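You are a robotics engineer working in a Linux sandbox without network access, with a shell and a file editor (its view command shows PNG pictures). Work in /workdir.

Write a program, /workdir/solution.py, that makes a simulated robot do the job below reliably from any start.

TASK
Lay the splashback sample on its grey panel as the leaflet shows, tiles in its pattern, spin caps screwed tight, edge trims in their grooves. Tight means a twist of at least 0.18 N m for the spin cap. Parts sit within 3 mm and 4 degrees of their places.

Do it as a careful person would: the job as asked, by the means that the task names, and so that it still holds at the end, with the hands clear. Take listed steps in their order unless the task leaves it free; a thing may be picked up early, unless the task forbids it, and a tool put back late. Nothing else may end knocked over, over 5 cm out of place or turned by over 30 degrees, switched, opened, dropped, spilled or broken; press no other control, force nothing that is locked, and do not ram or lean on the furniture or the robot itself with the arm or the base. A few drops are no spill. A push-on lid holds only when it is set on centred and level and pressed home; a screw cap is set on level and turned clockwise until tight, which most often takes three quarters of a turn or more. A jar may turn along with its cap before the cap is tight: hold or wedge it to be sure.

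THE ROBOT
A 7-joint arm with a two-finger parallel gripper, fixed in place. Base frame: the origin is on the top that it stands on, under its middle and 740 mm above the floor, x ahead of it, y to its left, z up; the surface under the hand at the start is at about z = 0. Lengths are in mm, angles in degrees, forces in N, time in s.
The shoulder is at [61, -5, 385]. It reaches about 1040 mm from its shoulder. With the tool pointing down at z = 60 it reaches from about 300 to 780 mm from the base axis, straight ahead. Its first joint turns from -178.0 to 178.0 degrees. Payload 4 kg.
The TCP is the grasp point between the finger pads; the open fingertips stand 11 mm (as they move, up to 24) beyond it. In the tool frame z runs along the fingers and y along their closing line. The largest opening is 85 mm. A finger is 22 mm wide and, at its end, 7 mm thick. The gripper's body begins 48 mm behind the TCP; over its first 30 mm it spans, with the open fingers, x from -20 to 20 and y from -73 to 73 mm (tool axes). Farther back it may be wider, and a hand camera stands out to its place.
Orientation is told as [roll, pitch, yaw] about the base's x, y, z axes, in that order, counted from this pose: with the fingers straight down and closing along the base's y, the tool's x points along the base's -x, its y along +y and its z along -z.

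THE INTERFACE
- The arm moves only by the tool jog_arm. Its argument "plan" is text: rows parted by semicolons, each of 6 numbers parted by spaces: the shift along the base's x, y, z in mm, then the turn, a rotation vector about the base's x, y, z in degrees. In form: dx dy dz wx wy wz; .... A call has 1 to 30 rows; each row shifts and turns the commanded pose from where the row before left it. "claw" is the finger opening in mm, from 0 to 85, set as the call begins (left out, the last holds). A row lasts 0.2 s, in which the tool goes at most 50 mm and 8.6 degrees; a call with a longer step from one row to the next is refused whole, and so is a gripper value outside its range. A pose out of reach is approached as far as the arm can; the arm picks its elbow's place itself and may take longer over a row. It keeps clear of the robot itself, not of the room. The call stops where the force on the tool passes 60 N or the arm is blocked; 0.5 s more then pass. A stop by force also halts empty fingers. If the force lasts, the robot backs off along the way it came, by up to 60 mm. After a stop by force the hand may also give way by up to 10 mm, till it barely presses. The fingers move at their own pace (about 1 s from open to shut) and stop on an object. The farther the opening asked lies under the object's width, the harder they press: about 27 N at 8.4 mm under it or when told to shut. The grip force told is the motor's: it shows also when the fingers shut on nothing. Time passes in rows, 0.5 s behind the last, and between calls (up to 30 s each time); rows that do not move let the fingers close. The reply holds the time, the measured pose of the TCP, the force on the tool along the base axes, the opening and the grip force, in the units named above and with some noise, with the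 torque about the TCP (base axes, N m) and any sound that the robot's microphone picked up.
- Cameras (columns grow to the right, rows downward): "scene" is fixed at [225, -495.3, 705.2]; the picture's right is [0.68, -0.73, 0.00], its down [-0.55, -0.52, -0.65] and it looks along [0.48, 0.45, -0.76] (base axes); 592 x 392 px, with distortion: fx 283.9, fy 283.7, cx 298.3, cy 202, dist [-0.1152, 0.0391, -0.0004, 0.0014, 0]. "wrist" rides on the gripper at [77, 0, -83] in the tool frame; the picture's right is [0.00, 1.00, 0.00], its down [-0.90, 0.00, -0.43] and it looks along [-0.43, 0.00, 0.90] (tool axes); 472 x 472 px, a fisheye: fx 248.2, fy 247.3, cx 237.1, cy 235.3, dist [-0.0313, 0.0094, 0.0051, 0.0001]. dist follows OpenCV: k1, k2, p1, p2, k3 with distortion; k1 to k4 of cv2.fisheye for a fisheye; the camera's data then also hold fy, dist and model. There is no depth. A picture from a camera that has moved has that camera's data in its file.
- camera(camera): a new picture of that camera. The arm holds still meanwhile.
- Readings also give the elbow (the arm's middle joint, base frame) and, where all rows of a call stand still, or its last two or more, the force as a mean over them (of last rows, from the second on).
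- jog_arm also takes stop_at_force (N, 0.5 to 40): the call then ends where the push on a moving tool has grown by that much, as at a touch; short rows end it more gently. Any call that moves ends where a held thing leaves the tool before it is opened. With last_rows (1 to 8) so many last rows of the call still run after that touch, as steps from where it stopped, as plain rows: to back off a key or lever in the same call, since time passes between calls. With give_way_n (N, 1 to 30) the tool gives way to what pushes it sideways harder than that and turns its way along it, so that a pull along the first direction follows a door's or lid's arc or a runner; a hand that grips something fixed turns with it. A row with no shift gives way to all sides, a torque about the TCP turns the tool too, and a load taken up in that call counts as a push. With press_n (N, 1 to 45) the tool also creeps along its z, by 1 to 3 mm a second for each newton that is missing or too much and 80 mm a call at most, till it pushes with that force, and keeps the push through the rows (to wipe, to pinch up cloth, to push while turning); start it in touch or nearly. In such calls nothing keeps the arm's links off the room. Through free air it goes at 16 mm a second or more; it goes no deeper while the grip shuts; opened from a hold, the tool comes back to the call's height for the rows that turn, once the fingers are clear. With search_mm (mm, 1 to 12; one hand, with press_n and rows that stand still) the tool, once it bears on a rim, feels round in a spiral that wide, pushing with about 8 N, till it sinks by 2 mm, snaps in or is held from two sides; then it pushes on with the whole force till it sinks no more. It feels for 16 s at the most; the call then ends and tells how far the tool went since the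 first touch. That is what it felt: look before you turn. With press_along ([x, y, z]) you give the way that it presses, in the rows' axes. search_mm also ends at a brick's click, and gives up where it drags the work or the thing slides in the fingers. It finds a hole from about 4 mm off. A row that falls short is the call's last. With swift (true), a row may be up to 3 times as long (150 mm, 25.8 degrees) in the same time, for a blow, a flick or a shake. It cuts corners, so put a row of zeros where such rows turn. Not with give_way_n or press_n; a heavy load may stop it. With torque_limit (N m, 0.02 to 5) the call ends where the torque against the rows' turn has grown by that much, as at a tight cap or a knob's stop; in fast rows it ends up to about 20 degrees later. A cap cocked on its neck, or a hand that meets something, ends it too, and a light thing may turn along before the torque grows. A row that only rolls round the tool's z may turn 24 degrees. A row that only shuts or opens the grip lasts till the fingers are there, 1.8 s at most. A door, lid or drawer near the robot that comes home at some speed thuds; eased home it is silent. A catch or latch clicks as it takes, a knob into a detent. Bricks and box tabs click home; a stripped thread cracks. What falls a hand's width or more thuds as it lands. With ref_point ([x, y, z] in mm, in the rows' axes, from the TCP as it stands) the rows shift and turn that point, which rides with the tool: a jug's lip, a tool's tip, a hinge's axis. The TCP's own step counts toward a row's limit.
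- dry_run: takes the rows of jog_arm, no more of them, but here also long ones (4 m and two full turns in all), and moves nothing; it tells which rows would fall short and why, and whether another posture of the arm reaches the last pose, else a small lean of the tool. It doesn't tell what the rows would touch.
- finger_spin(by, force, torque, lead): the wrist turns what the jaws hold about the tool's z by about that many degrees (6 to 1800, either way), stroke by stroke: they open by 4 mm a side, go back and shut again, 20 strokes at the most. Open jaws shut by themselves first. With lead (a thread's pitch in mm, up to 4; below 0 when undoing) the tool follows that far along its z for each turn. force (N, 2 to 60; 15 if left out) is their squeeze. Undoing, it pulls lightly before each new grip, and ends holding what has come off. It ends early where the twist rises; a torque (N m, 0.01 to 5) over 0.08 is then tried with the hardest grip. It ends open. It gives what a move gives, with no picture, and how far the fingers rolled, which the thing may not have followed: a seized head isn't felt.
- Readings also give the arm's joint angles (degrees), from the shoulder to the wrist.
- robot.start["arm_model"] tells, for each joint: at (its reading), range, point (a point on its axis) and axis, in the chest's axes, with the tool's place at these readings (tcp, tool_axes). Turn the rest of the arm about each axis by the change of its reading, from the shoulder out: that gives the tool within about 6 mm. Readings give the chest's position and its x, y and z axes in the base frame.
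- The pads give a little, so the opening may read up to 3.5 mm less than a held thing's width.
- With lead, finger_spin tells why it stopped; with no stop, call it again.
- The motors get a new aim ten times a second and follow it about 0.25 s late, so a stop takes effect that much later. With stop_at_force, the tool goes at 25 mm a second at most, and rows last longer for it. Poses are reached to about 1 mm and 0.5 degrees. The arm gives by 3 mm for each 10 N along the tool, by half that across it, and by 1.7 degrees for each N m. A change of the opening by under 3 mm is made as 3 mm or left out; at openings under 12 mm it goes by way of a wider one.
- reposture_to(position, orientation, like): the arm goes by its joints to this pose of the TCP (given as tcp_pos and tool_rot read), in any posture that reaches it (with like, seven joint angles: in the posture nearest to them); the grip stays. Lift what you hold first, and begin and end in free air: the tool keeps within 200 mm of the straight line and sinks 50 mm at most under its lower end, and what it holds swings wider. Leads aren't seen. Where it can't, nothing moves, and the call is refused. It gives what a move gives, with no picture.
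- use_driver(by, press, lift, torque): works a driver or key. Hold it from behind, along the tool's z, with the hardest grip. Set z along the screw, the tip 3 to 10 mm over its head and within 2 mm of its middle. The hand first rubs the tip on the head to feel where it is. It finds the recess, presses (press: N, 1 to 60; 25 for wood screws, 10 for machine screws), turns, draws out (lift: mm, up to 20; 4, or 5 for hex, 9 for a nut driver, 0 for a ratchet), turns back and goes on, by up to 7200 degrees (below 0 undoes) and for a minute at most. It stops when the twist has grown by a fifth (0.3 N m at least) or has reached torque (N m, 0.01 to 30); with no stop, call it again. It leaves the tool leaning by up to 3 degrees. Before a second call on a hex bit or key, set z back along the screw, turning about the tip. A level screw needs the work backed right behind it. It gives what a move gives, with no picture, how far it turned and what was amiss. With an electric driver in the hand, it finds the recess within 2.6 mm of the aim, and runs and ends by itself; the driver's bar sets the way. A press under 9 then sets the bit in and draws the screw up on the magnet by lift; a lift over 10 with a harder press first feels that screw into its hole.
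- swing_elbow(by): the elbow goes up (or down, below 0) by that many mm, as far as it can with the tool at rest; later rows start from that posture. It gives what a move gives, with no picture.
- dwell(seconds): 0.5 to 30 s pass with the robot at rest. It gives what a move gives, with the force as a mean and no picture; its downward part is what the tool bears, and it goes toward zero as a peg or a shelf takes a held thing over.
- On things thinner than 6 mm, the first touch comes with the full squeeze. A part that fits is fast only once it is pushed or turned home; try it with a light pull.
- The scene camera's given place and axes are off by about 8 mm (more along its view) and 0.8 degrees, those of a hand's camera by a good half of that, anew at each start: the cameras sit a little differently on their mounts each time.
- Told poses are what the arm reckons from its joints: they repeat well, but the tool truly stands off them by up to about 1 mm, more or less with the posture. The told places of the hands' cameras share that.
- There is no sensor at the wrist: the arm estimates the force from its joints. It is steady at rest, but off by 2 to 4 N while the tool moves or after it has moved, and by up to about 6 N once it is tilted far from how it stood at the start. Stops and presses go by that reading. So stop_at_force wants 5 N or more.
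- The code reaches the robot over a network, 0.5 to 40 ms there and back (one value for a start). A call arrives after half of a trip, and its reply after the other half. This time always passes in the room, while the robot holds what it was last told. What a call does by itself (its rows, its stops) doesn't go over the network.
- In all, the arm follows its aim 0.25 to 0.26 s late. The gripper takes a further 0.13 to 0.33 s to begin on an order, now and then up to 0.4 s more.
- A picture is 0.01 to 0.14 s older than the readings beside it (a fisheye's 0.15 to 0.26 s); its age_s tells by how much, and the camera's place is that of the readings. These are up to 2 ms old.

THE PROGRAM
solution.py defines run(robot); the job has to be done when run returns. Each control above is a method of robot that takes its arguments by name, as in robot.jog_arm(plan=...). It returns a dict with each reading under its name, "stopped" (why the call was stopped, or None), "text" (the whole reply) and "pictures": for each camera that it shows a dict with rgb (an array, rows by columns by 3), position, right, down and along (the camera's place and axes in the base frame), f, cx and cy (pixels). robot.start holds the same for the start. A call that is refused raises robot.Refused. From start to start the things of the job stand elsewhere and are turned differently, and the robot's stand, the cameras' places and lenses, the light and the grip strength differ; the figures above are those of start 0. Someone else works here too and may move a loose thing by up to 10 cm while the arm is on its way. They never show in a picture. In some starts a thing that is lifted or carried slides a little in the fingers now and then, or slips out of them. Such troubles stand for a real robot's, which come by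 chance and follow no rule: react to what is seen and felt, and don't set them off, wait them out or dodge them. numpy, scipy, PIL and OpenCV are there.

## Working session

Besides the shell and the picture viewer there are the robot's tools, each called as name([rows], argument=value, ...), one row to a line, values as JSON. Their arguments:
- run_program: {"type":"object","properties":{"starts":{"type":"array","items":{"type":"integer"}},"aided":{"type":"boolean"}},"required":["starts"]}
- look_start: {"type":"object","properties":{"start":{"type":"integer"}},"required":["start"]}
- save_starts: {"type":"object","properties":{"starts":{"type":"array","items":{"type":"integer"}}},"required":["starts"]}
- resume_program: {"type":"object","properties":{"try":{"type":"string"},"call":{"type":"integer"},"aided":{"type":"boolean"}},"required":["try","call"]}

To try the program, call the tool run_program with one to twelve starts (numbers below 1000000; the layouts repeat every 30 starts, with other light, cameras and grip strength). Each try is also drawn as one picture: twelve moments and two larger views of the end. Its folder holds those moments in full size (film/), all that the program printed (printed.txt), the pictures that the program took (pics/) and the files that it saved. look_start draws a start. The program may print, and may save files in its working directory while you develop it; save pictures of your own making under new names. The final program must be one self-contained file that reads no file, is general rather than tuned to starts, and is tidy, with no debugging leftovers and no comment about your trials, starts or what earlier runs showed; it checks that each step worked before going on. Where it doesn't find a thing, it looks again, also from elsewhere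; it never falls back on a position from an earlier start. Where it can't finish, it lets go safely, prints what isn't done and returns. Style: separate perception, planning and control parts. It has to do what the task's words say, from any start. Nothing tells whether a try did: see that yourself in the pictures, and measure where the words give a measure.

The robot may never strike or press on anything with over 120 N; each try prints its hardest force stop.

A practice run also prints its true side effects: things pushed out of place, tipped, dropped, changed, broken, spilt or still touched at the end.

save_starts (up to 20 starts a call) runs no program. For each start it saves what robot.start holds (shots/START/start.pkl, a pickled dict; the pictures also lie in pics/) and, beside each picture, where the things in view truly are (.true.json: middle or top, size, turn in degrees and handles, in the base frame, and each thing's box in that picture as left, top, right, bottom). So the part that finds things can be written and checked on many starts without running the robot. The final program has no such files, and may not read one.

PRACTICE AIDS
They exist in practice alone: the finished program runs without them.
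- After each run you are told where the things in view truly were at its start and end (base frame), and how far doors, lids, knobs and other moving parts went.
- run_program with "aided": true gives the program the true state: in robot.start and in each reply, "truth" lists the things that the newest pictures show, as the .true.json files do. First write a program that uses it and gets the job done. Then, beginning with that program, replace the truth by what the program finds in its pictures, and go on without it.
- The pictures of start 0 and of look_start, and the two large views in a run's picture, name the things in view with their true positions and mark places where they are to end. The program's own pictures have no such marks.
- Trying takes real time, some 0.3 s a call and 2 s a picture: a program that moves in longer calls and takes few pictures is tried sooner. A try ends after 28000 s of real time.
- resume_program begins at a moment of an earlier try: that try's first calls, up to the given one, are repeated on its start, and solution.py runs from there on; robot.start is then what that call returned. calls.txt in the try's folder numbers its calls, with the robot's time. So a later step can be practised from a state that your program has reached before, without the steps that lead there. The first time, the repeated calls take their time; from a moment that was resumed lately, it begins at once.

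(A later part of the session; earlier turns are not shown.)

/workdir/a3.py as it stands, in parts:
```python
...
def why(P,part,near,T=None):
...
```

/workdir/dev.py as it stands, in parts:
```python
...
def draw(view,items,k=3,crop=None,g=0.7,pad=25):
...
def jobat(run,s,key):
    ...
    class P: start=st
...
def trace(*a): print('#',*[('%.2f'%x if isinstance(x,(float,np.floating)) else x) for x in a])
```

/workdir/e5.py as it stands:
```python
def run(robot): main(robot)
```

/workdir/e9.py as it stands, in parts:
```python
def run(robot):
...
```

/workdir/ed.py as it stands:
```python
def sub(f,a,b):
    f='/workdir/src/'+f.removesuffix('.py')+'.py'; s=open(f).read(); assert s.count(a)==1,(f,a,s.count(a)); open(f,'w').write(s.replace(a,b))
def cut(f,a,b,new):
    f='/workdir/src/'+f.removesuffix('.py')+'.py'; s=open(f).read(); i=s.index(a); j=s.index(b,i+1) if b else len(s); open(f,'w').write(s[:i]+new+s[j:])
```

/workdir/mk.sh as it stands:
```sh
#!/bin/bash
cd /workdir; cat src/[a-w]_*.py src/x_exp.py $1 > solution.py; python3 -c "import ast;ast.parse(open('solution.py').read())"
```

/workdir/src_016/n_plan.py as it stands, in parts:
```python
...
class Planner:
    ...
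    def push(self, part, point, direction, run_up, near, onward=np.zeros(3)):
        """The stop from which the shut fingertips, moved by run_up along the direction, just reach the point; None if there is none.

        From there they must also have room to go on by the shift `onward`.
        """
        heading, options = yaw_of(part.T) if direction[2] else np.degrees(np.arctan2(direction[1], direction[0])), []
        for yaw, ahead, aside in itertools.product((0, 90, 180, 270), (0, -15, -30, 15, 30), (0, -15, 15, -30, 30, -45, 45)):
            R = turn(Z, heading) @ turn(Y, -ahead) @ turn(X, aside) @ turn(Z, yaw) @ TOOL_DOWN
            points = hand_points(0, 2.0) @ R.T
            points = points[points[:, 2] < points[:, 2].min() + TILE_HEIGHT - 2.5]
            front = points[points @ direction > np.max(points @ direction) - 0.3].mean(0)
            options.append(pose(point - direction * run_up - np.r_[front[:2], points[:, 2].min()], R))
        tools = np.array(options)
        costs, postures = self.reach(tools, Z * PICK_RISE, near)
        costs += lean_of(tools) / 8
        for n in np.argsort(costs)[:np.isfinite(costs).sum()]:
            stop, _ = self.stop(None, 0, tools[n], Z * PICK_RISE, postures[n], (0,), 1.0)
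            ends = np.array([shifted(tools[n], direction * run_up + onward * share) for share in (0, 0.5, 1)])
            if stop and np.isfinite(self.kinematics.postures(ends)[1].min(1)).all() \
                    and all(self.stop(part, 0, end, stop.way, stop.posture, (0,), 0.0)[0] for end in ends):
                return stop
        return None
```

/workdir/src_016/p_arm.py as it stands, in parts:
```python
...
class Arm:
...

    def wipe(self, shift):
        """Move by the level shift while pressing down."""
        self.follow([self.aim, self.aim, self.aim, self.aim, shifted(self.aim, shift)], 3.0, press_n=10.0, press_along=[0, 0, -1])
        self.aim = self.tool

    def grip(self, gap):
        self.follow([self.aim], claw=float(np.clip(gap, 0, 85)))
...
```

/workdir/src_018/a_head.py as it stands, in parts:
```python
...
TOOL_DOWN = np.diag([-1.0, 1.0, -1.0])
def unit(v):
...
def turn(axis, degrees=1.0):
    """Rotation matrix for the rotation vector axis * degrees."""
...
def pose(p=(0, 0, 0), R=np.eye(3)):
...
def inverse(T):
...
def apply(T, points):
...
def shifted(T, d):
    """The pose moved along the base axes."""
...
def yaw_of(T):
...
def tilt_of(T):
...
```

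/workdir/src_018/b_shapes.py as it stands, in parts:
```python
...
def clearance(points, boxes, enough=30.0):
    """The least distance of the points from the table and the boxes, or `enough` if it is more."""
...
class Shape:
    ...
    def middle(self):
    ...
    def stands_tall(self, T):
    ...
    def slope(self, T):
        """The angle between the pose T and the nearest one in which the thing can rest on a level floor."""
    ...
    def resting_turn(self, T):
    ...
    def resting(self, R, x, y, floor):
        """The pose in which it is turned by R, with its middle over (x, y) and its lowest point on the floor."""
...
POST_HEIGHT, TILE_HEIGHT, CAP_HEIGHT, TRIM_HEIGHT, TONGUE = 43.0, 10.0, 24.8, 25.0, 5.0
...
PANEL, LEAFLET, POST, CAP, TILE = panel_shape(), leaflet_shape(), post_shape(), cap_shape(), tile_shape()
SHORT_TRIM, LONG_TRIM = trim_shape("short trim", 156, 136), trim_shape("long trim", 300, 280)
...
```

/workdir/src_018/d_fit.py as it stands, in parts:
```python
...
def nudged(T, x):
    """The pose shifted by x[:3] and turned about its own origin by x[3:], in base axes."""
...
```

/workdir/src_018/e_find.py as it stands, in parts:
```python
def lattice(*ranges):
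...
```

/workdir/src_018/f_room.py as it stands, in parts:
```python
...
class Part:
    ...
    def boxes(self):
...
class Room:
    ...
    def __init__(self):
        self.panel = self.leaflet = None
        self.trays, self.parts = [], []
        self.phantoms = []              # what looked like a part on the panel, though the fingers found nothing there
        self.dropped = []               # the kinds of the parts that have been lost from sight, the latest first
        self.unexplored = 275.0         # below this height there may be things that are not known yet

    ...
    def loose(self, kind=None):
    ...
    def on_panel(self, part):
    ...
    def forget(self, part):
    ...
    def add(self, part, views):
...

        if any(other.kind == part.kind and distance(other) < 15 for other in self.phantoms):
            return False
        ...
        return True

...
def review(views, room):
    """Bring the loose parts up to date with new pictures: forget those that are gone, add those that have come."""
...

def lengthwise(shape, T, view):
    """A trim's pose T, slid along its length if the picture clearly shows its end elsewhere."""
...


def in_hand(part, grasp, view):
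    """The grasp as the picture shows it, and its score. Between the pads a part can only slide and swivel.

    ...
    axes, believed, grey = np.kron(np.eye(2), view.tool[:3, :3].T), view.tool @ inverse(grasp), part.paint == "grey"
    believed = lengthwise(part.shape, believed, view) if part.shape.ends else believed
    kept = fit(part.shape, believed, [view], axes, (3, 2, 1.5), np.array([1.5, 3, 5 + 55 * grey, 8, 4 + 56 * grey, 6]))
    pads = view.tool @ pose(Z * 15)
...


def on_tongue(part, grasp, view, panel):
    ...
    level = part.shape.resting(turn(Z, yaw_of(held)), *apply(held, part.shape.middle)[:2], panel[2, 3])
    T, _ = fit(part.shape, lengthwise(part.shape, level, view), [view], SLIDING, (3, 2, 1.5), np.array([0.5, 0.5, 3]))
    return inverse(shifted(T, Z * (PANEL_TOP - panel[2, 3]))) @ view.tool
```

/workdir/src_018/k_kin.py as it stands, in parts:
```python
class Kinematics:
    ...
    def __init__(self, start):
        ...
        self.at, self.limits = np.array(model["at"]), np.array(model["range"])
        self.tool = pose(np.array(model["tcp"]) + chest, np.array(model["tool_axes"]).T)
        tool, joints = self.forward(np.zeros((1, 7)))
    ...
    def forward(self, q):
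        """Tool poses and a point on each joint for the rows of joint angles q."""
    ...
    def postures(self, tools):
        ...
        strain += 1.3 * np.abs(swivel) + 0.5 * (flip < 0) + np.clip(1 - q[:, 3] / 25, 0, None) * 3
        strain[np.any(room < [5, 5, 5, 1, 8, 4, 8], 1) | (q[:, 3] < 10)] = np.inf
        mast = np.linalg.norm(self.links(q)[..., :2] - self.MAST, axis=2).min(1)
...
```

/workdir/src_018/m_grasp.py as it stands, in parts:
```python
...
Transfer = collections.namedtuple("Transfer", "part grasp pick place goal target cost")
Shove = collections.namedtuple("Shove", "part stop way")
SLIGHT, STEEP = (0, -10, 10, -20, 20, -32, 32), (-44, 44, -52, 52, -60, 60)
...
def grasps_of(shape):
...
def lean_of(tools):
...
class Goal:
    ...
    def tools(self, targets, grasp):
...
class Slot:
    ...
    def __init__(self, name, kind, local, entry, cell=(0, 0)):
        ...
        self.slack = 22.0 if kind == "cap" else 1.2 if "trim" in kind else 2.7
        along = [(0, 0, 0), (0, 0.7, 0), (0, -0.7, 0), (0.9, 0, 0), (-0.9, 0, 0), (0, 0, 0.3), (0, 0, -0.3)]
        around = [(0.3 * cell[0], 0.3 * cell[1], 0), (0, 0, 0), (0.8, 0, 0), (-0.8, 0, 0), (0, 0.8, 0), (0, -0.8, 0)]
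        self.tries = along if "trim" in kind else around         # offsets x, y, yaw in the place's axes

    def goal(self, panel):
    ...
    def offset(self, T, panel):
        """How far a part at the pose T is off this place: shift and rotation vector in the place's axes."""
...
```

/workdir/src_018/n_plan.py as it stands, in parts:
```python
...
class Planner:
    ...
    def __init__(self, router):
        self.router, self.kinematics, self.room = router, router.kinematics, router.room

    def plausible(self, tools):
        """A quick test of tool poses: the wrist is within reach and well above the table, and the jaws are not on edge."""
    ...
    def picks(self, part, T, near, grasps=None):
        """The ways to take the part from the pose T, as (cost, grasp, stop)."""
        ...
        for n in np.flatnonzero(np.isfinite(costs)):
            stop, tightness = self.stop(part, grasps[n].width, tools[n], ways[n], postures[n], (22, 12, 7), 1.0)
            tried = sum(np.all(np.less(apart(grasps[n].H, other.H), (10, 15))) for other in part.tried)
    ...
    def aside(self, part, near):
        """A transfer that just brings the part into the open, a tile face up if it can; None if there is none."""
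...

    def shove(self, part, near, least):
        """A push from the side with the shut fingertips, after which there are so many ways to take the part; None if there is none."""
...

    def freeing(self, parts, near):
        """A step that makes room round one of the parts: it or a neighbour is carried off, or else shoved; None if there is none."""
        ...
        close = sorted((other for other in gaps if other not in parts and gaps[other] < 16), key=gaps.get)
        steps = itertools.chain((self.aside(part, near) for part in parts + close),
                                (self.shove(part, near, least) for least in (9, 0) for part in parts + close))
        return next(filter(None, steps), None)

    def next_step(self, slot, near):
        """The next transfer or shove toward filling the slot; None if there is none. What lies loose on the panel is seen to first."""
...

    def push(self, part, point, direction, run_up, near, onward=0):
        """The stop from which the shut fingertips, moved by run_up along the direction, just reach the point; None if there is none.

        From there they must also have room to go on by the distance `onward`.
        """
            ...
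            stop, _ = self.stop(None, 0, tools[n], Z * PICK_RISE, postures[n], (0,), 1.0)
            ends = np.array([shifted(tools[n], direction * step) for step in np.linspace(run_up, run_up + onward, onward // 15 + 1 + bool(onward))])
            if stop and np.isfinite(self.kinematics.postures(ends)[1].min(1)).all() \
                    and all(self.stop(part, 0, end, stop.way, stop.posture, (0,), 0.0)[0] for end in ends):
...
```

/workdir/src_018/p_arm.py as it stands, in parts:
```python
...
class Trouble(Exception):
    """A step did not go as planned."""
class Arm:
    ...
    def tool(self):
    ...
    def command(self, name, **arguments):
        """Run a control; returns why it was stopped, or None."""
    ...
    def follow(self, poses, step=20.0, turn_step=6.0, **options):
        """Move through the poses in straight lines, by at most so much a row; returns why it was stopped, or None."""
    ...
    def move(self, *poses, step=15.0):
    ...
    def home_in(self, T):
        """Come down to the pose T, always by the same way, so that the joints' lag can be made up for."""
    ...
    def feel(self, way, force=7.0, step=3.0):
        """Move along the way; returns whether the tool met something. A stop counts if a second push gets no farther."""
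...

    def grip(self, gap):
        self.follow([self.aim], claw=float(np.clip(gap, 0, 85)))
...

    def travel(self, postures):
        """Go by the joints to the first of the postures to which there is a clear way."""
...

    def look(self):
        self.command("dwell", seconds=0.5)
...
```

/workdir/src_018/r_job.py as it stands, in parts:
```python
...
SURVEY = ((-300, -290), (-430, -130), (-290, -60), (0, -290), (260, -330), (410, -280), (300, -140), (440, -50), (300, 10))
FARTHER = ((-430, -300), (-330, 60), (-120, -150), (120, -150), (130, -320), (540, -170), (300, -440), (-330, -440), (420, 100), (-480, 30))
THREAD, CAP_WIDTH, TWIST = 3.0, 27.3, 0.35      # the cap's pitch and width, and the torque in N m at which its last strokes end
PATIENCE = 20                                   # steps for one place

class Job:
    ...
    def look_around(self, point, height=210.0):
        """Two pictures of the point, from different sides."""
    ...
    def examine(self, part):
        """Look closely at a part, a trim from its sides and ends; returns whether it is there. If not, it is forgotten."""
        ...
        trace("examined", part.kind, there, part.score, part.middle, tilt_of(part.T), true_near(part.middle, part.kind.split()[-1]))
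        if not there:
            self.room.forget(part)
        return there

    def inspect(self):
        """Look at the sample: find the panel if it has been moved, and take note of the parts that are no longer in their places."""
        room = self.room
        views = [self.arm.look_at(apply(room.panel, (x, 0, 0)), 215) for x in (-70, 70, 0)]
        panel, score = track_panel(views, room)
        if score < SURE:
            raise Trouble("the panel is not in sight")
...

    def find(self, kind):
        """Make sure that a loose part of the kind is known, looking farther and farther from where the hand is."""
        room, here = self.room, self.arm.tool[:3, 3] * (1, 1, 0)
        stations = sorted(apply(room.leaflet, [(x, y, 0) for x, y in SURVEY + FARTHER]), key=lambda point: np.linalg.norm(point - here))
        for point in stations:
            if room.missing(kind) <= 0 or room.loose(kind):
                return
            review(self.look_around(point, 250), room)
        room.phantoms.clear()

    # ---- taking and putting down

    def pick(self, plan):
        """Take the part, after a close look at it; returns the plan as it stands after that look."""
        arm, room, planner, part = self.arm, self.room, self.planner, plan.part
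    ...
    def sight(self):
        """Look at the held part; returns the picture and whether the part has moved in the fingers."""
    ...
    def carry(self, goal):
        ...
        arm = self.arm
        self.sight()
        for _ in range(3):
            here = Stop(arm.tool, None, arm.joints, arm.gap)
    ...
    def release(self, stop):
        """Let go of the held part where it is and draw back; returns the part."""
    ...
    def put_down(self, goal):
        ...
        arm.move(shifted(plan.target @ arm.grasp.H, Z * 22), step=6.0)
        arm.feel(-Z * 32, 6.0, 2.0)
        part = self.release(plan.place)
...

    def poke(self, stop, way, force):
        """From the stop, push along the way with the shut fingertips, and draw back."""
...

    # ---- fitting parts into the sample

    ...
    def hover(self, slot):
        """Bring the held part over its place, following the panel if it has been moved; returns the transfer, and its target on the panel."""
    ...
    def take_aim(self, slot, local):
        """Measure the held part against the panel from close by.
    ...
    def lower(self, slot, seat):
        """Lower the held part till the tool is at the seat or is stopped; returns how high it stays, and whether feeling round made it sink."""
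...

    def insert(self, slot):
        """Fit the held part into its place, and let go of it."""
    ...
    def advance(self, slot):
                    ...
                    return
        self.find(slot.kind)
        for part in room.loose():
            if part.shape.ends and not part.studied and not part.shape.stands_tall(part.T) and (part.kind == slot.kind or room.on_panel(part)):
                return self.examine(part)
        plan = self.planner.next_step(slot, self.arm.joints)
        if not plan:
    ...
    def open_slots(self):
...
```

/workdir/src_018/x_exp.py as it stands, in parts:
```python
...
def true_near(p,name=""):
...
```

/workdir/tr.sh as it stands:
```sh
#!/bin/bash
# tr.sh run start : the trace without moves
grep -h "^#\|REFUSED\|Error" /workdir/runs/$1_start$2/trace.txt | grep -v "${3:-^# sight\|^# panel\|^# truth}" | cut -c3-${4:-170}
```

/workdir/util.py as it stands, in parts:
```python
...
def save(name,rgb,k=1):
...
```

```bash
cd /workdir
cat > p1.py <<'EOF'
from ed import *
# ---- control
cut('p_arm','    def travel(self, postures):','    def look(self):','''    def leg(self, a, b, halvings=3):
        """Go by the joints from posture a to b; returns why it was stopped, or None. A leg that is refused is halved, and in the end jogged."""
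        before, T = self.aim, self.router.kinematics.forward(b[None])[0][0]
        angles = Rotation.from_matrix(T[:3, :3] @ TOOL_DOWN).as_euler("xyz", degrees=True)
        try:
            self.aim = T
            return self.command("reposture_to", position=T[:3, 3].tolist(), orientation=angles.tolist(), like=b.tolist())
        except self.robot.Refused:
            self.aim, middle = before, (a + b) / 2
        if halvings and np.abs(b - a).max() > 6:
            return self.leg(a, middle, halvings - 1) or self.leg(middle, b, halvings - 1)
        return self.follow([T], 10.0)

    def travel(self, postures):
        """Go by the joints to the first of the postures to which there is a clear way."""
        for goal in itertools.islice(postures, 5):
            route = self.router.route(self.joints, goal, self.body)
            if route is not None and not any(self.leg(a, b) for a, b in zip([self.joints] + route, route)):
                return
            self.router.kinematics.shunned.append(goal)
            if route is not None:
                raise Trouble("the arm was stopped on its way")
        raise Trouble("there is no clear way")

''')
sub('p_arm','''    def grip(self, gap):''','''    def wipe(self, shift):
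        """Move by the level shift while pressing down."""
        self.follow([self.aim] * 4 + [shifted(self.aim, shift)], 4.0, press_n=10.0, press_along=[0, 0, -1])
        self.aim = self.tool

    def grip(self, gap):''')
sub('k_kin','''        self.tool = pose(np.array(model["tcp"])''','''        self.shunned = []       # postures that the arm has failed to get to
        self.tool = pose(np.array(model["tcp"])''')
sub('k_kin','''        strain[np.any(room <''','''        strain += sum(3 * (np.abs(q - other).max(1) < 10) for other in self.shunned[-20:])
        strain[np.any(room <''')
# ---- perception
cut('f_room','def lengthwise(shape, T, view):','def in_hand(','')
sub('f_room','''    believed = lengthwise(part.shape, believed, view) if part.shape.ends else believed
''','')
sub('f_room','lengthwise(part.shape, level, view)','level')
sub('f_room','''any(other.kind == part.kind and distance(other) < 15 for other in self.phantoms)''','''any(other.kind == part.kind and other.boxes()[0].distance(part.middle) < 12 for other in self.phantoms)''')
sub('f_room','''# what looked like a part on the panel, though the fingers found nothing there''','''# what looked like a part, though the fingers or a closer look found nothing there''')
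# ---- planning
sub('m_grasp','''Shove = collections.namedtuple("Shove", "part stop way")''','''Shove = collections.namedtuple("Shove", "part stop way shift")      # the fingertips go along `way`, and then drag the part by `shift`''')
sub('m_grasp','''        along = [(0, 0, 0), (0, 0.7, 0), (0, -0.7, 0), (0.9, 0, 0), (-0.9, 0, 0), (0, 0, 0.3), (0, 0, -0.3)]
        around = [(0.3 * cell[0], 0.3 * cell[1], 0), (0, 0, 0), (0.8, 0, 0), (-0.8, 0, 0), (0, 0.8, 0), (0, -0.8, 0)]
        self.tries = along if "trim" in kind else around         # offsets x, y, yaw in the place's axes
''','''        along = [(0, 0), (18, 0), (-18, 0.6), (18, -0.6), (-18, 0), (18, 1.2), (-18, -1.2)]
        around = [(0.3 * cell[0], 0.3 * cell[1]), (0, 0), (0.8, 0), (-0.8, 0), (0, 0.8), (0, -0.8)]
        self.tries = along if "trim" in kind else around         # offsets in the place's axes
''')
sub('n_plan','''        self.router, self.kinematics, self.room = router, router.kinematics, router.room
''','''        self.router, self.kinematics, self.room = router, router.kinematics, router.room
        self.shoves = []        # for each shove that has been made: where the part lay, and the direction
''')
sub('n_plan','(22, 12, 7), 1.0)','(22, 12, 7, 4), 1.0)')
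cut('n_plan','    def shove(self, part, near, least):','    def freeing(','''    def directions(self, part, step):
        """The level directions in which the part has not yet been shoved from where it lies, those toward a handy distance first."""
        directions = [turn(Z, yaw_of(part.T) + heading) @ X for heading in range(0, 360, step)]
        tried = [direction for middle, direction in self.shoves if np.linalg.norm(middle - part.middle) < 8]
        directions = [direction for direction in directions if all(direction @ other < 0.95 for other in tried)]
        return sorted(directions, key=lambda direction: abs(np.hypot(*(part.middle + direction * 40)[:2]) - 480))

    def drag(self, tile, near):
        """The next stretch by which the shut fingertips drag a tile toward where it can be taken; None if there is none."""
        heights, points = self.room.heights(tile), apply(tile.T, TILE.points)
        footprint = apply(tile.T, lattice(np.linspace(-47, 47, 13), np.linspace(-22, 22, 7), [TILE_HEIGHT / 2]))
        under = heights(footprint)
        step = under[under < points[:, 2].max() - 3].max(initial=0) + 1        # a tile that leans on an edge can slide up on to it
        top = tile.middle + Z * TILE_HEIGHT / 2 / max(abs(tile.T[2, 2]), 0.5)
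        for distance, direction in itertools.product((25, 50, 75, 105, 140, 180, 220, 270), self.directions(tile, 30)):
            way = heights(footprint + np.arange(5, distance + 1, 5)[:, None, None] * direction)
            level, there = way[-1].max(), tile.middle + direction * distance
            if np.sum(way > step, 1).max() > np.sum(under > step) or np.mean(way[-1] == level) < 0.8 \\
                    or len(self.picks(tile, TILE.resting(TILE.resting_turn(tile.T), *there[:2], level), near)) < 9:
                continue
            shift = direction * min(distance, 105)
            stop = self.push(tile, top, -Z, 10, near, shift)
            if stop:
                return Shove(tile, stop, -Z * 14, shift)
        return None

    def shove(self, part, near, least):
        """A push from the side with the shut fingertips, after which there are so many ways to take the part; None if there is none."""
        points, obstacles = apply(part.T, part.shape.points), self.room.obstacles(part)
        room = min(clearance(points + Z * 2.5, obstacles), 1) - 0.7
        directions = self.directions(part, 30 if part.shape in (POST, CAP) else 90)
        for distance, direction in itertools.product((20, 40, 70, 110, 160, 220) if least else (35,), directions):
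            if any(clearance(points + Z * 2.5 + direction * step, obstacles) < room for step in range(4, distance + 1, 4)) \\
                    or least and len(self.picks(part, shifted(part.T, direction * distance), near)) < least:
                continue
            in_line, distance = points[np.abs((points - part.middle) @ np.cross(Z, direction)) < 9], min(distance, 110)
            for height in np.arange(in_line[:, 2].min() + 2.5, in_line[:, 2].max() - 2, 2):
                back = np.min((in_line[in_line[:, 2] > height] - part.middle) @ direction)
                stop = self.push(part, np.r_[(part.middle + direction * back)[:2], height], direction, 5, near, direction * distance)
                if stop:
                    return Shove(part, stop, direction * (5 + distance), 0 * Z)
        return None

''')
sub('n_plan','''        steps = itertools.chain((self.aside(part, near) for part in parts + close),
''','''        steps = itertools.chain((self.aside(part, near) for part in parts + close),
                                (self.drag(part, near) for part in parts + close if part.shape is TILE),
''')
sub('n_plan','near, onward=0):','near, onward=0 * Z):')
sub('n_plan','go on by the distance `onward`.','go on by the shift `onward`.')
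sub('n_plan','''            ends = np.array([shifted(tools[n], direction * step) for step in np.linspace(run_up, run_up + onward, onward // 15 + 1 + bool(onward))])
''','''            shares = np.linspace(0, 1, int(np.ceil(np.linalg.norm(onward) / 15)) + 1)
            ends = np.array([shifted(tools[n], direction * run_up + onward * share) for share in shares])
''')
# ---- job
sub('r_job','PATIENCE = 20  ','PATIENCE = 25  ')
sub('r_job','''        if not there:
            self.room.forget(part)
        return there
''','''        if not there:
            self.room.forget(part)
            self.room.phantoms += [part] * bool(part.shape.ends and not part.slot)
        return there
''')
cut('r_job','    def find(self, kind):','    # ---- taking and putting down','''    def find(self, kind):
        """Make sure that a loose part of the kind is known, looking farther and farther from where the hand is."""
        room, here = self.room, self.arm.tool[:3, 3] * (1, 1, 0)
        stations = sorted(apply(room.leaflet, [(x, y, 0) for x, y in SURVEY + FARTHER]), key=lambda point: np.linalg.norm(point - here))
        for point in stations:
            for part in room.loose():
                if part.shape.ends and not part.studied and not part.shape.stands_tall(part.T) and (part.kind == kind or room.on_panel(part)):
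                    self.examine(part)
            if room.loose(kind):
                return
            review(self.look_around(point, 250), room)
        room.phantoms.clear()

''')
cut('r_job','        self.find(slot.kind)\n        for part in room.loose():','        plan = self.planner.next_step','')
sub('r_job','''        room = self.room
        for part in room.loose(slot.kind):
            if slot.within_reach''','''        room = self.room
        self.find(slot.kind)
        for part in room.loose(slot.kind):
            if slot.within_reach''')
cut('r_job','        arm.feel(-Z * 32, 6.0, 2.0)','            self.room.forget(part)\n            review(self.look_around(part.middle * (1, 1, 0))','''        tall = arm.part.shape.stands_tall(plan.target)
        arm.feel(-Z * (62 if tall else 32), 6.0, 2.0)
        part = self.release(plan.place)
        if part.shape.slope(plan.target) > 2 or (abs(part.T[2, 3] - plan.target[2, 3]) > 6 and not tall):
''')
cut('r_job','    def poke(self','    # ---- fitting parts','''    def poke(self, stop, way, force, shift=0 * Z):
        """From the stop, push along the way with the shut fingertips, drag what they press on by the shift, and draw back."""
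        arm = self.arm
        arm.grip(0)
        arm.travel([stop.posture])
        arm.move(shifted(stop.tool, Z * 20))
        arm.home_in(stop.tool)
        arm.feel(way, force, 1.5)
        if shift.any():
            arm.wipe(shift)
        back = shifted(arm.aim, -unit(way) * min(np.linalg.norm(way), 12))
        arm.move(back, shifted(back, stop.way), step=8.0)
        arm.grip(85)

    def shove(self, plan):
        """Push or drag a part toward where it can be taken."""
        part, before = plan.part, plan.part.middle
        if not self.examine(part) or np.linalg.norm(part.middle - before) > 2.5:
            return
        shift = (plan.way + plan.shift) * (1, 1, 0)
        self.planner.shoves.append((before, unit(shift)))
        self.poke(plan.stop, plan.way, 6.0 if plan.shift.any() else 10.0, plan.shift)
        self.room.forget(part)
        review(self.look_around(part.middle + shift), self.room)
        trace("shoved", part.kind, plan.way, plan.shift, [(p.middle.round(1), true_near(p.middle)) for p in self.room.loose(part.kind)])

''')
cut('r_job','    def insert(self, slot):','            self.sight()\n            trace("inserted"','''    def slide_in(self, slot, start, way, seat):
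        """Dip the held trim's front end into its groove, slide it along the way to the groove's end, and lower it level."""
        arm = self.arm
        dip = np.cross(Z, unit(way)) * np.degrees(4.5 / (2 * slot.shape.boxes[1].half[0]))
        arm.home_in(nudged(start, np.r_[Z * 2, dip]) @ arm.grasp.H)
        if self.lower(slot, seat)[0] < 4:
            met = arm.feel(2 * way, 6.0, 1.5)
            trace("slid", met, slot.offset(arm.tool @ inverse(arm.grasp.H), self.room.panel))
            arm.move(nudged(arm.aim @ inverse(arm.grasp.H), np.r_[-0.6 * unit(way), -dip]) @ arm.grasp.H, step=1.0)

    def insert(self, slot):
        """Fit the held part into its place, and let go of it."""
        arm, room = self.arm, self.room
        plan, local = self.hover(slot)
        for count, (x, y) in enumerate(slot.tries):
            self.take_aim(slot, local)
            target, axes = room.panel @ local, (room.panel @ slot.local)[:3, :3]
            start, seat = shifted(target, axes @ (x, y, slot.entry + 3)), plan.goal.tools(target, arm.grasp)
            if slot.shape.ends and x:
                self.slide_in(slot, start, -x * axes[:, 0], seat)
            else:
                arm.home_in(start @ arm.grasp.H)
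            height, sank = self.lower(slot, seat)
''')
EOF
python3 p1.py && ./mk.sh e5.py && cat > a4.py <<'EOF'
from dev import *
for s,key,kind in ((171,621,'green'),(171,669,'green'),(176,602,'blue'),(176,651,'blue'),(170,623,'green'),(170,647,'green')):
    job=jobat('018',s,key); r=job.room; P=job.planner; near=np.array(job.log[-1]['state']['joint angles']); del job.log
    slot=next(x for x in job.open_slots() if x.kind==kind)
    for k in range(4):
        t=time.time(); st=P.next_step(slot,near)
        if isinstance(st,Shove):
            print(s,key,'SHOVE',st.part.middle,tilt_of(st.part.T),st.way,st.shift,lean_of(st.stop.tool),'%.1fs'%(time.time()-t))
            m=st.part.middle+(st.way-5*unit(st.way)+st.shift); lv=r.heights(st.part)(m[None])[0]; st.part.T=TILE.resting(TILE.resting_turn(st.part.T),*m[:2],lv)
        else:
            print(s,key,st and (st.cost,bool(st.goal.slot),st.pick.opening,st.grasp.width),'%.1fs'%(time.time()-t)); break
    del job
EOF
python3 a4.py
```

```text
171 621 SHOVE [554.37 594.73  11.72] 15.281279902801707 [ -0.  -0. -14.] [22.92 -9.99  0.  ] 15.000000000000018 2.3s
171 621 (np.float64(11.092154370539212), False, 54, 50) 2.6s
171 669 (np.float64(9.133895567029064), True, 54, 50) 2.6s
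176 602 SHOVE [372.82 398.19  13.51] 9.955832001135738 [ -0.  -0. -14.] [-30.61 -39.53   0.  ] 21.09058117899913 4.4s
176 602 (np.float64(4.9891500396319675), True, 72, 50) 1.4s
176 651 SHOVE [404.25 436.54   5.  ] 0.0 [ -0.  -0. -14.] [-17.3   46.91   0.  ] 29.999999999999993 4.8s
176 651 (np.float64(8.673593924283978), True, 72, 50) 0.6s
170 623 SHOVE [453.27  77.72  20.04] 40.04424240577413 [ -0.  -0. -14.] [   0.01 -105.      0.  ] 0.0 17.7s
170 623 (np.float64(4.420504061309148), True, 72, 50) 1.2s
170 647 SHOVE [466.73  97.76   5.  ] 0.0 [ 0.41 40.    0.  ] [0. 0. 0.] 0.0 48.8s
170 647 SHOVE [467.09 132.75   5.  ] 0.0 [ -0.41 -40.     0.  ] [0. 0. 0.] 0.0 50.0s
170 647 SHOVE [466.73  97.76   5.  ] 0.0 [ 0.41 40.    0.  ] [0. 0. 0.] 0.0 47.8s
170 647 SHOVE [467.09 132.75   5.  ] 0.0 [ -0.41 -40.     0.  ] [0. 0. 0.] 0.0 49.1s
```

```bash
cd /workdir && diff -q src src_018; grep -n "def drag" -A20 src/n_plan.py | head -30; cat > a5.py <<'EOF'
from dev import *
job=jobat('018',170,647); r=job.room; P=job.planner; near=np.array(job.log[-1]['state']['joint angles']); del job.log
L=inverse(r.leaflet)
print('panel',apply(L,r.panel[:3,3]),yaw_of(L@r.panel),'trays',[(apply(L,T[:3,3]),yaw_of(L@T)) for _,T in r.trays])
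tile=r.loose('green')[0]; print(apply(L,tile.middle),yaw_of(L@tile.T))
heights=r.heights(tile)
footprint = apply(tile.T, lattice(np.linspace(-47, 47, 13), np.linspace(-22, 22, 7), [TILE_HEIGHT / 2]))
under=heights(footprint); print(np.unique(under,return_counts=True))
for d in P.directions(tile,30):
    way=heights(footprint+np.arange(5,271,5)[:,None,None]*d); print((L[:3,:3]@d).round(2),np.sum(way>1,1)[::4])
EOF
python3 a5.py
```

```text
Files src/f_room.py and src_018/f_room.py differ
Files src/k_kin.py and src_018/k_kin.py differ
Files src/m_grasp.py and src_018/m_grasp.py differ
Files src/n_plan.py and src_018/n_plan.py differ
Files src/p_arm.py and src_018/p_arm.py differ
Files src/r_job.py and src_018/r_job.py differ
169:    def drag(self, tile, near):
170-        """The next stretch by which the shut fingertips drag a tile toward where it can be taken; None if there is none."""
171-        heights, points = self.room.heights(tile), apply(tile.T, TILE.points)
172-        footprint = apply(tile.T, lattice(np.linspace(-47, 47, 13), np.linspace(-22, 22, 7), [TILE_HEIGHT / 2]))
173-        under = heights(footprint)
174-        step = under[under < points[:, 2].max() - 3].max(initial=0) + 1        # a tile that leans on an edge can slide up on to it
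175-        top = tile.middle + Z * TILE_HEIGHT / 2 / max(abs(tile.T[2, 2]), 0.5)
176-        for distance, direction in itertools.product((25, 50, 75, 105, 140, 180, 220, 270), self.directions(tile, 30)):
177-            way = heights(footprint + np.arange(5, distance + 1, 5)[:, None, None] * direction)
178-            level, there = way[-1].max(), tile.middle + direction * distance
179-            if np.sum(way > step, 1).max() > np.sum(under > step) or np.mean(way[-1] == level) < 0.8 \
180-                    or len(self.picks(tile, TILE.resting(TILE.resting_turn(tile.T), *there[:2], level), near)) < 9:
181-                continue
182-            shift = direction * min(distance, 105)
183-            stop = self.push(tile, top, -Z, 10, near, shift)
184-            if stop:
185-                return Shove(tile, stop, -Z * 14, shift)
186-        return None
187-
188-    def shove(self, part, near, least):
189-        """A push from the side with the shut fingertips, after which there are so many ways to take the part; None if there is none."""
panel [   4.   -164.65   24.  ] -0.03149233273112579 trays [(array([-350.2, -116.3,    0. ]), np.float64(4.555464597759283)), (array([ 333.28, -124.9 ,    0.  ]), np.float64(-0.19996185293503177))]
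[ 70.01 -33.52   5.  ] -0.5452756278484799
(array([0.], dtype=float32), array([91]))
[-1.    0.01  0.  ] [0 0 0 0 0 0 0 0 0 0 0 0 0 4]
[ 1.   -0.01  0.  ] [ 0  0  0  0  0  7 21 42 63 77 91 91 91 91]
[0.87 0.49 0.  ] [ 0 13 26 41 65 78 90 82 68 54 28  1  0  0]
[-0.87 -0.49  0.  ] [ 0 26 39 52 78 91 91 91 91 91 91 84 70 56]
[-0.86  0.51  0.  ] [ 0 13 26 52 65 78 91 91 91 91 91 91 91 91]
[0.51 0.86 0.  ] [ 0 26 52 91 91 91 91 91 91 91 84 77 70 61]
[ 0.86 -0.51  0.  ] [ 0 26 39 59 66 63 56 57 60 56 70 87 91 91]
[-0.51 -0.86  0.  ] [13 39 65 91 91 91 91 91 91 91 91 91 91 65]
[-0.49  0.87  0.  ] [ 0 26 53 91 91 91 91 91 91 91 91 91 91 91]
[0.01 1.   0.  ] [ 0 33 65 91 91 91 91 91 91 91 91 91 91 91]
[ 0.49 -0.87  0.  ] [13 39 65 91 91 91 91 84 70 65 66 66 58 45]
[-0.01 -1.    0.  ] [13 39 78 91 91 91 91 91 91 91 91 65 33  0]
```

```bash
cd /workdir && cat >> a5.py <<'EOF'
from a3 import why
for d in (-260,-240,-220,-200,80,90,95):
    T=shifted(tile.T,r.leaflet[:3,0]*d); t=time.time(); pk=P.picks(tile,T,near); print(d,len(pk),[(round(c,1),s.opening,g.width,round(lean_of(s.tool))) for c,g,s in pk[:5]],time.time()-t); why(P,tile,near,T)
EOF
python3 a5.py | tail -21 | cut -c1-250
```

```text
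-260 10 [(np.float64(8.0), 54, 50, 20), (np.float64(8.0), 57, 50, 20), (np.float64(9.9), 57, 50, 32), (np.float64(9.7), 62, 50, 32), (np.float64(6.5), 54, 50, 20)] 2.550863265991211
    Counter({'sheet': 91, 'floors-tip': 67, 'table-tip': 30, 'sheet-tip': 19})
    ['2.8 sheet-tip w50 lean32 c2.2', '2.8 sheet-tip w50 lean32 c1.7', '1.3 sheet-tip w50 lean32 c2.2', '1.3 sheet-tip w50 lean32 c1.7', '1.1 sheet-tip w50 lean20 c1.8']
-240 0 [] 2.206207752227783
    Counter({'floors-tip': 101, 'sheet': 75, 'table-tip': 30, 'sheet-tip': 7})
    ['-1.2 sheet-tip w50 lean32 c2.2', '-1.2 sheet-tip w50 lean32 c1.6', '-1.7 sheet w50 lean20 c1.7', '-1.7 sheet w50 lean20 c1.2', '-1.7 sheet-tip w50 lean32 c2.2']
-220 0 [] 2.2773890495300293
    Counter({'floors-tip': 155, 'sheet': 31, 'table-tip': 30, 'sheet-tip': 1})
    ['-3.0 sheet-tip w50 lean44 c3.9', '-3.7 floors-tip w50 lean0 c0.9', '-3.7 floors-tip w50 lean0 c0.8', '-3.7 floors-tip w50 lean0 c0.9', '-3.7 floors-tip w50 lean0 c0.7']
-200 0 [] 2.304229736328125
    Counter({'floors-tip': 166, 'table-tip': 30, 'sheet': 21})
    ['-9.5 floors-tip w50 lean32 c2.1', '-9.5 floors-tip w50 lean32 c1.5', '-9.5 floors-tip w50 lean32 c2.1', '-9.5 floors-tip w50 lean32 c1.4', '-9.5 sheet w50 lean44 c2.4']
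80 0 [] 2.3983137607574463
    Counter({'floors-tip': 167, 'table-tip': 37, 'sheet': 23, 'sheet-tip': 3})
    ['-2.2 sheet-tip w50 lean44 c2.3', '-2.5 sheet-tip w50 lean52 c2.5', '-3.0 sheet-tip w50 lean60 c2.7', '-4.0 floors-tip w50 lean32 c1.8', '-4.0 floors-tip w50 lean32 c0.9']
90 0 [] 2.3716094493865967
    Counter({'floors-tip': 150, 'table-tip': 38, 'sheet': 36, 'sheet-tip': 5, 'parts': 1})
    ['-1.2 sheet w50 lean32 c1.8', '-1.2 sheet w50 lean32 c0.9', '-1.7 sheet-tip w50 lean32 c0.9', '-1.7 sheet-tip w50 lean32 c1.8', '-2.2 sheet-tip w50 lean44 c2.3']
95 0 [] 2.3968234062194824
    Counter({'floors-tip': 132, 'sheet': 52, 'table-tip': 40, 'sheet-tip': 6, 'parts-tip': 1, 'parts': 1})
    ['-1.2 sheet w50 lean32 c1.8', '-1.2 sheet w50 lean32 c0.9', '-1.6 sheet w50 lean0 c0.6', '-1.6 sheet w50 lean0 c0.5', '-1.7 sheet-tip w50 lean32 c0.9']
```

```bash
cd /workdir && cat > p2.py <<'EOF'
from ed import *
cut('n_plan','    def drag(self, tile, near):','    def shove(','''    def drag(self, tile, near):
        """The next stretch by which the shut fingertips drag a tile toward where it can be taken; None if there is none."""
        heights, distances, runs = self.room.heights(tile), np.arange(5, 301, 5), []
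        footprint = apply(tile.T, lattice(np.linspace(-47, 47, 13), np.linspace(-22, 22, 7), [TILE_HEIGHT / 2]))
        under = heights(footprint)
        step = under[under < tile.boxes()[0].high[2] - 3].max(initial=0) + 1       # a tile that leans on an edge can slide up on to it
        for direction in self.directions(tile, 30):
            way = heights(footprint + distances[:, None, None] * direction)
            free = np.argmax(np.r_[np.sum(way > step, 1) > np.sum(under > step), True])
            runs += [(distances[n], direction, way[n].max()) for n in range(2, free)
                     if (n % 5 == 4 or n == free - 1) and np.mean(way[n] == way[n].max()) > 0.8]
        top, best, most = tile.middle + Z * TILE_HEIGHT / 2 / max(abs(tile.T[2, 2]), 0.5), None, 0
        for distance, direction, level in sorted(runs, key=lambda run: run[0]):
            there = TILE.resting(TILE.resting_turn(tile.T), *(tile.middle + direction * distance)[:2], level)
            count, shift = len(self.picks(tile, there, near, grasps_of(TILE)[::3])), direction * min(distance, 105)
            stop = count > most and self.push(tile, top, -Z, 10, near, shift)
            best, most = (Shove(tile, stop, -Z * 14, shift), count) if stop else (best, most)
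            if most > 4:
                break
        return best

''')
EOF
python3 p2.py && python3 a4.py
```

```text
171 621 SHOVE [554.37 594.73  11.72] 15.281279902801707 [ -0.  -0. -14.] [24.84  2.8   0.  ] 21.09058117899913 2.3s
171 621 (np.float64(11.111217091628435), False, 62, 50) 2.9s
171 669 (np.float64(9.133895567029064), True, 54, 50) 3.0s
176 602 SHOVE [372.82 398.19  13.51] 9.955832001135738 [ -0.  -0. -14.] [-30.61 -39.53   0.  ] 21.09058117899913 4.5s
176 602 (np.float64(4.9891500396319675), True, 72, 50) 1.5s
176 651 SHOVE [404.25 436.54   5.  ] 0.0 [ -0.  -0. -14.] [-17.3   46.91   0.  ] 29.999999999999993 3.3s
176 651 (np.float64(8.673593924283978), True, 72, 50) 0.7s
170 623 SHOVE [453.27  77.72  20.04] 40.04424240577413 [ -0.  -0. -14.] [   0.01 -105.      0.  ] 0.0 11.1s
170 623 (np.float64(4.420504061309148), True, 72, 50) 1.4s
170 647 SHOVE [466.73  97.76   5.  ] 0.0 [ -0.  -0. -14.] [ -1.02 -99.99   0.  ] 0.0 21.8s
170 647 (np.float64(12.615716718243885), False, 54, 50) 7.0s
```

```bash
cd /workdir && ./tr.sh 018 159 "^# panel\|^# truth\|^# stroke\|^# cap" 170 | sed -n '/===== long trim/,$p' | head -30; grep -n "===== long trim" -A14 runs/018_start159/trace.txt | grep "pic\|=====" | head -30;  ./tr.sh 018 175 "^# panel\|^# truth\|^# stroke\|^# cap" 170 | sed -n '/===== long trim/,$p' | head -50
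```

```text
===== long trim 1055
examined long trim True 0.36 [ 824.74 -198.04   29.68] 47.74 None
===== long trim 1068
examined long trim False 0.36 [ 824.74 -198.04   29.68] 47.74 None
===== long trim 1080
examined long trim False 0.88 [ 716.81 -154.59   12.77] 1.34 T[704.0, -103.0, 23.0] y45 t0
===== long trim 1116
examined long trim False 0.57 [756.06 -48.56  21.5 ] 180.00 None
===== long trim 1158
examined long trim False 0.71 [ 614.01 -263.85   11.02] 0.74 None
===== long trim 1176
examined long trim False 0.86 [ 716.59 -155.58   21.5 ] 0.00 T[704.0, -103.0, 23.0] y45 t0
===== long trim 1194
examined long trim False 0.57 [756.39 -48.43  21.5 ] 180.00 None
===== long trim 1236
examined long trim False 0.56 [756.36 -48.03  21.5 ] 180.00 None
===== long trim 1291
examined long trim True 0.35 [ 820.35 -205.84   27.72] 45.53 None
===== long trim 1309
examined long trim False 0.35 [ 820.35 -205.84   27.72] 45.53 None
===== long trim 1321
examined long trim False 0.33 [ 825.94 -193.8    22.07] 138.14 None
===== long trim 1339
examined long trim False 0.87 [ 716.52 -155.56   21.5 ] 0.00 T[704.0, -103.0, 23.0] y45 t0
===== long trim 1375
examined long trim False 0.32 [460.77 100.05  55.2 ] 145.12 None
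===== long trim 1423
examined long trim True 0.31 [407.22 133.37  52.88] 5.77 None
===== long trim 1441
plan 3.08 slot 5.77 0.00 12
1193:# ===== long trim 1055
1196-   pic 184
1198-   pic 185
1200-   pic 186
1202-   pic 187
1204:# ===== long trim 1068
1206-   pic 188
1208-   pic 189
1210-   pic 190
1212-   pic 191
1214:# ===== long trim 1080
1216-   pic 192
1218-   pic 193
1220-   pic 194
1222-   pic 195
1224-   pic 196
1226-   pic 197
1228-   pic 198
1240:# ===== long trim 1116
1242-   pic 204
1244-   pic 205
1246-   pic 206
1248-   pic 207
1250-   pic 208
1252-   pic 209
1254-   pic 210
1270:# ===== long trim 1158
1272-   pic 218
1274-   pic 219
1276-   pic 220
===== long trim 1324
examined long trim True 0.59 [ 352.59 -307.84    6.  ] 90.00 None
===== long trim 1338
plan 26.56 park 32.00 58.00 25.00
pick long trim [ 353.13 -308.15    6.  ] 90.00 0.59 [ 0.53 -0.31  0.   -0.   -0.    0.04] None
sight 0.64 [ 0.12 -0.64  0.01 -0.    0.01 -0.09]
sight 0.39 [-7.16  0.32 -4.3  -0.11 -0.01  0.47]
sight 0.44 [-0.19  0.47  0.02  0.07 -0.03  0.04]
sight 0.52 [-0.16  0.34  0.02  0.12 -0.03 -0.13]
put down long trim [366.41 440.23 170.59] None
===== long trim 1375
examined long trim False 0.67 [390.75 230.87  72.02] 6.19 None
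===== long trim 1393
TROUBLE there is no clear way
===== long trim 1411
===== long trim 1420
TROUBLE there is no clear way
===== long trim 1420
===== long trim 1438
TROUBLE there is no clear way
===== long trim 1438
===== long trim 1456
TROUBLE there is no clear way
===== long trim 1456
===== long trim 1474
TROUBLE there is no clear way
===== long trim 1474
===== long trim 1492
TROUBLE there is no clear way
===== long trim 1492
===== long trim 1510
TROUBLE there is no clear way
===== long trim 1510
===== long trim 1528
TROUBLE there is no clear way
===== long trim 1528
===== long trim 1546
TROUBLE there is no clear way
GIVING UP too many tries
```

```bash
cd /workdir && cat > a6.py <<'EOF'
from dev import *
job=jobat('018',159,1068); r=job.room
t=r.loose('long trim')[0]
V=[job.view(i) for i in range(184,188)]
ims=[draw(v,[(LONG_TRIM,t.T)],2) for v in V]
save('v/a.png',np.vstack([np.hstack(ims[:2]),np.hstack(ims[2:])])[::1,::1]) if False else None
im=np.vstack([np.hstack(ims[:2]),np.hstack(ims[2:])]); im=cv2.resize(im,None,fx=0.75,fy=0.75,interpolation=cv2.INTER_AREA)
from PIL import Image; Image.fromarray(im).save('v/a.png')
for v in V: print(v.pose[:3,3],lean_of(v.tool))
print([(p.kind,p.middle,tilt_of(p.T)) for p in r.loose()], r.trays[1][1][:3,3], yaw_of(r.trays[1][1]))
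EOF
python3 a6.py
```

```text
[ 672.44 -339.71  167.92] 0.10000000000384421
[ 812.61 -219.96  168.31] 0.29999999999809657
[863.92 -45.47 168.52] 0.22360670692926835
[ 716.87 -167.48  168.52] 0.22360670692926835
[('short trim', array([ 782.38, -255.52,   12.5 ]), np.float64(180.0)), ('short trim', array([ 704.2 , -104.56,   22.5 ]), np.float64(0.0)), ('long trim', array([ 824.74, -198.04,   29.68]), np.float64(47.73517160086738))] [ 663.5  -135.48    0.  ] -45.01666092479247
```

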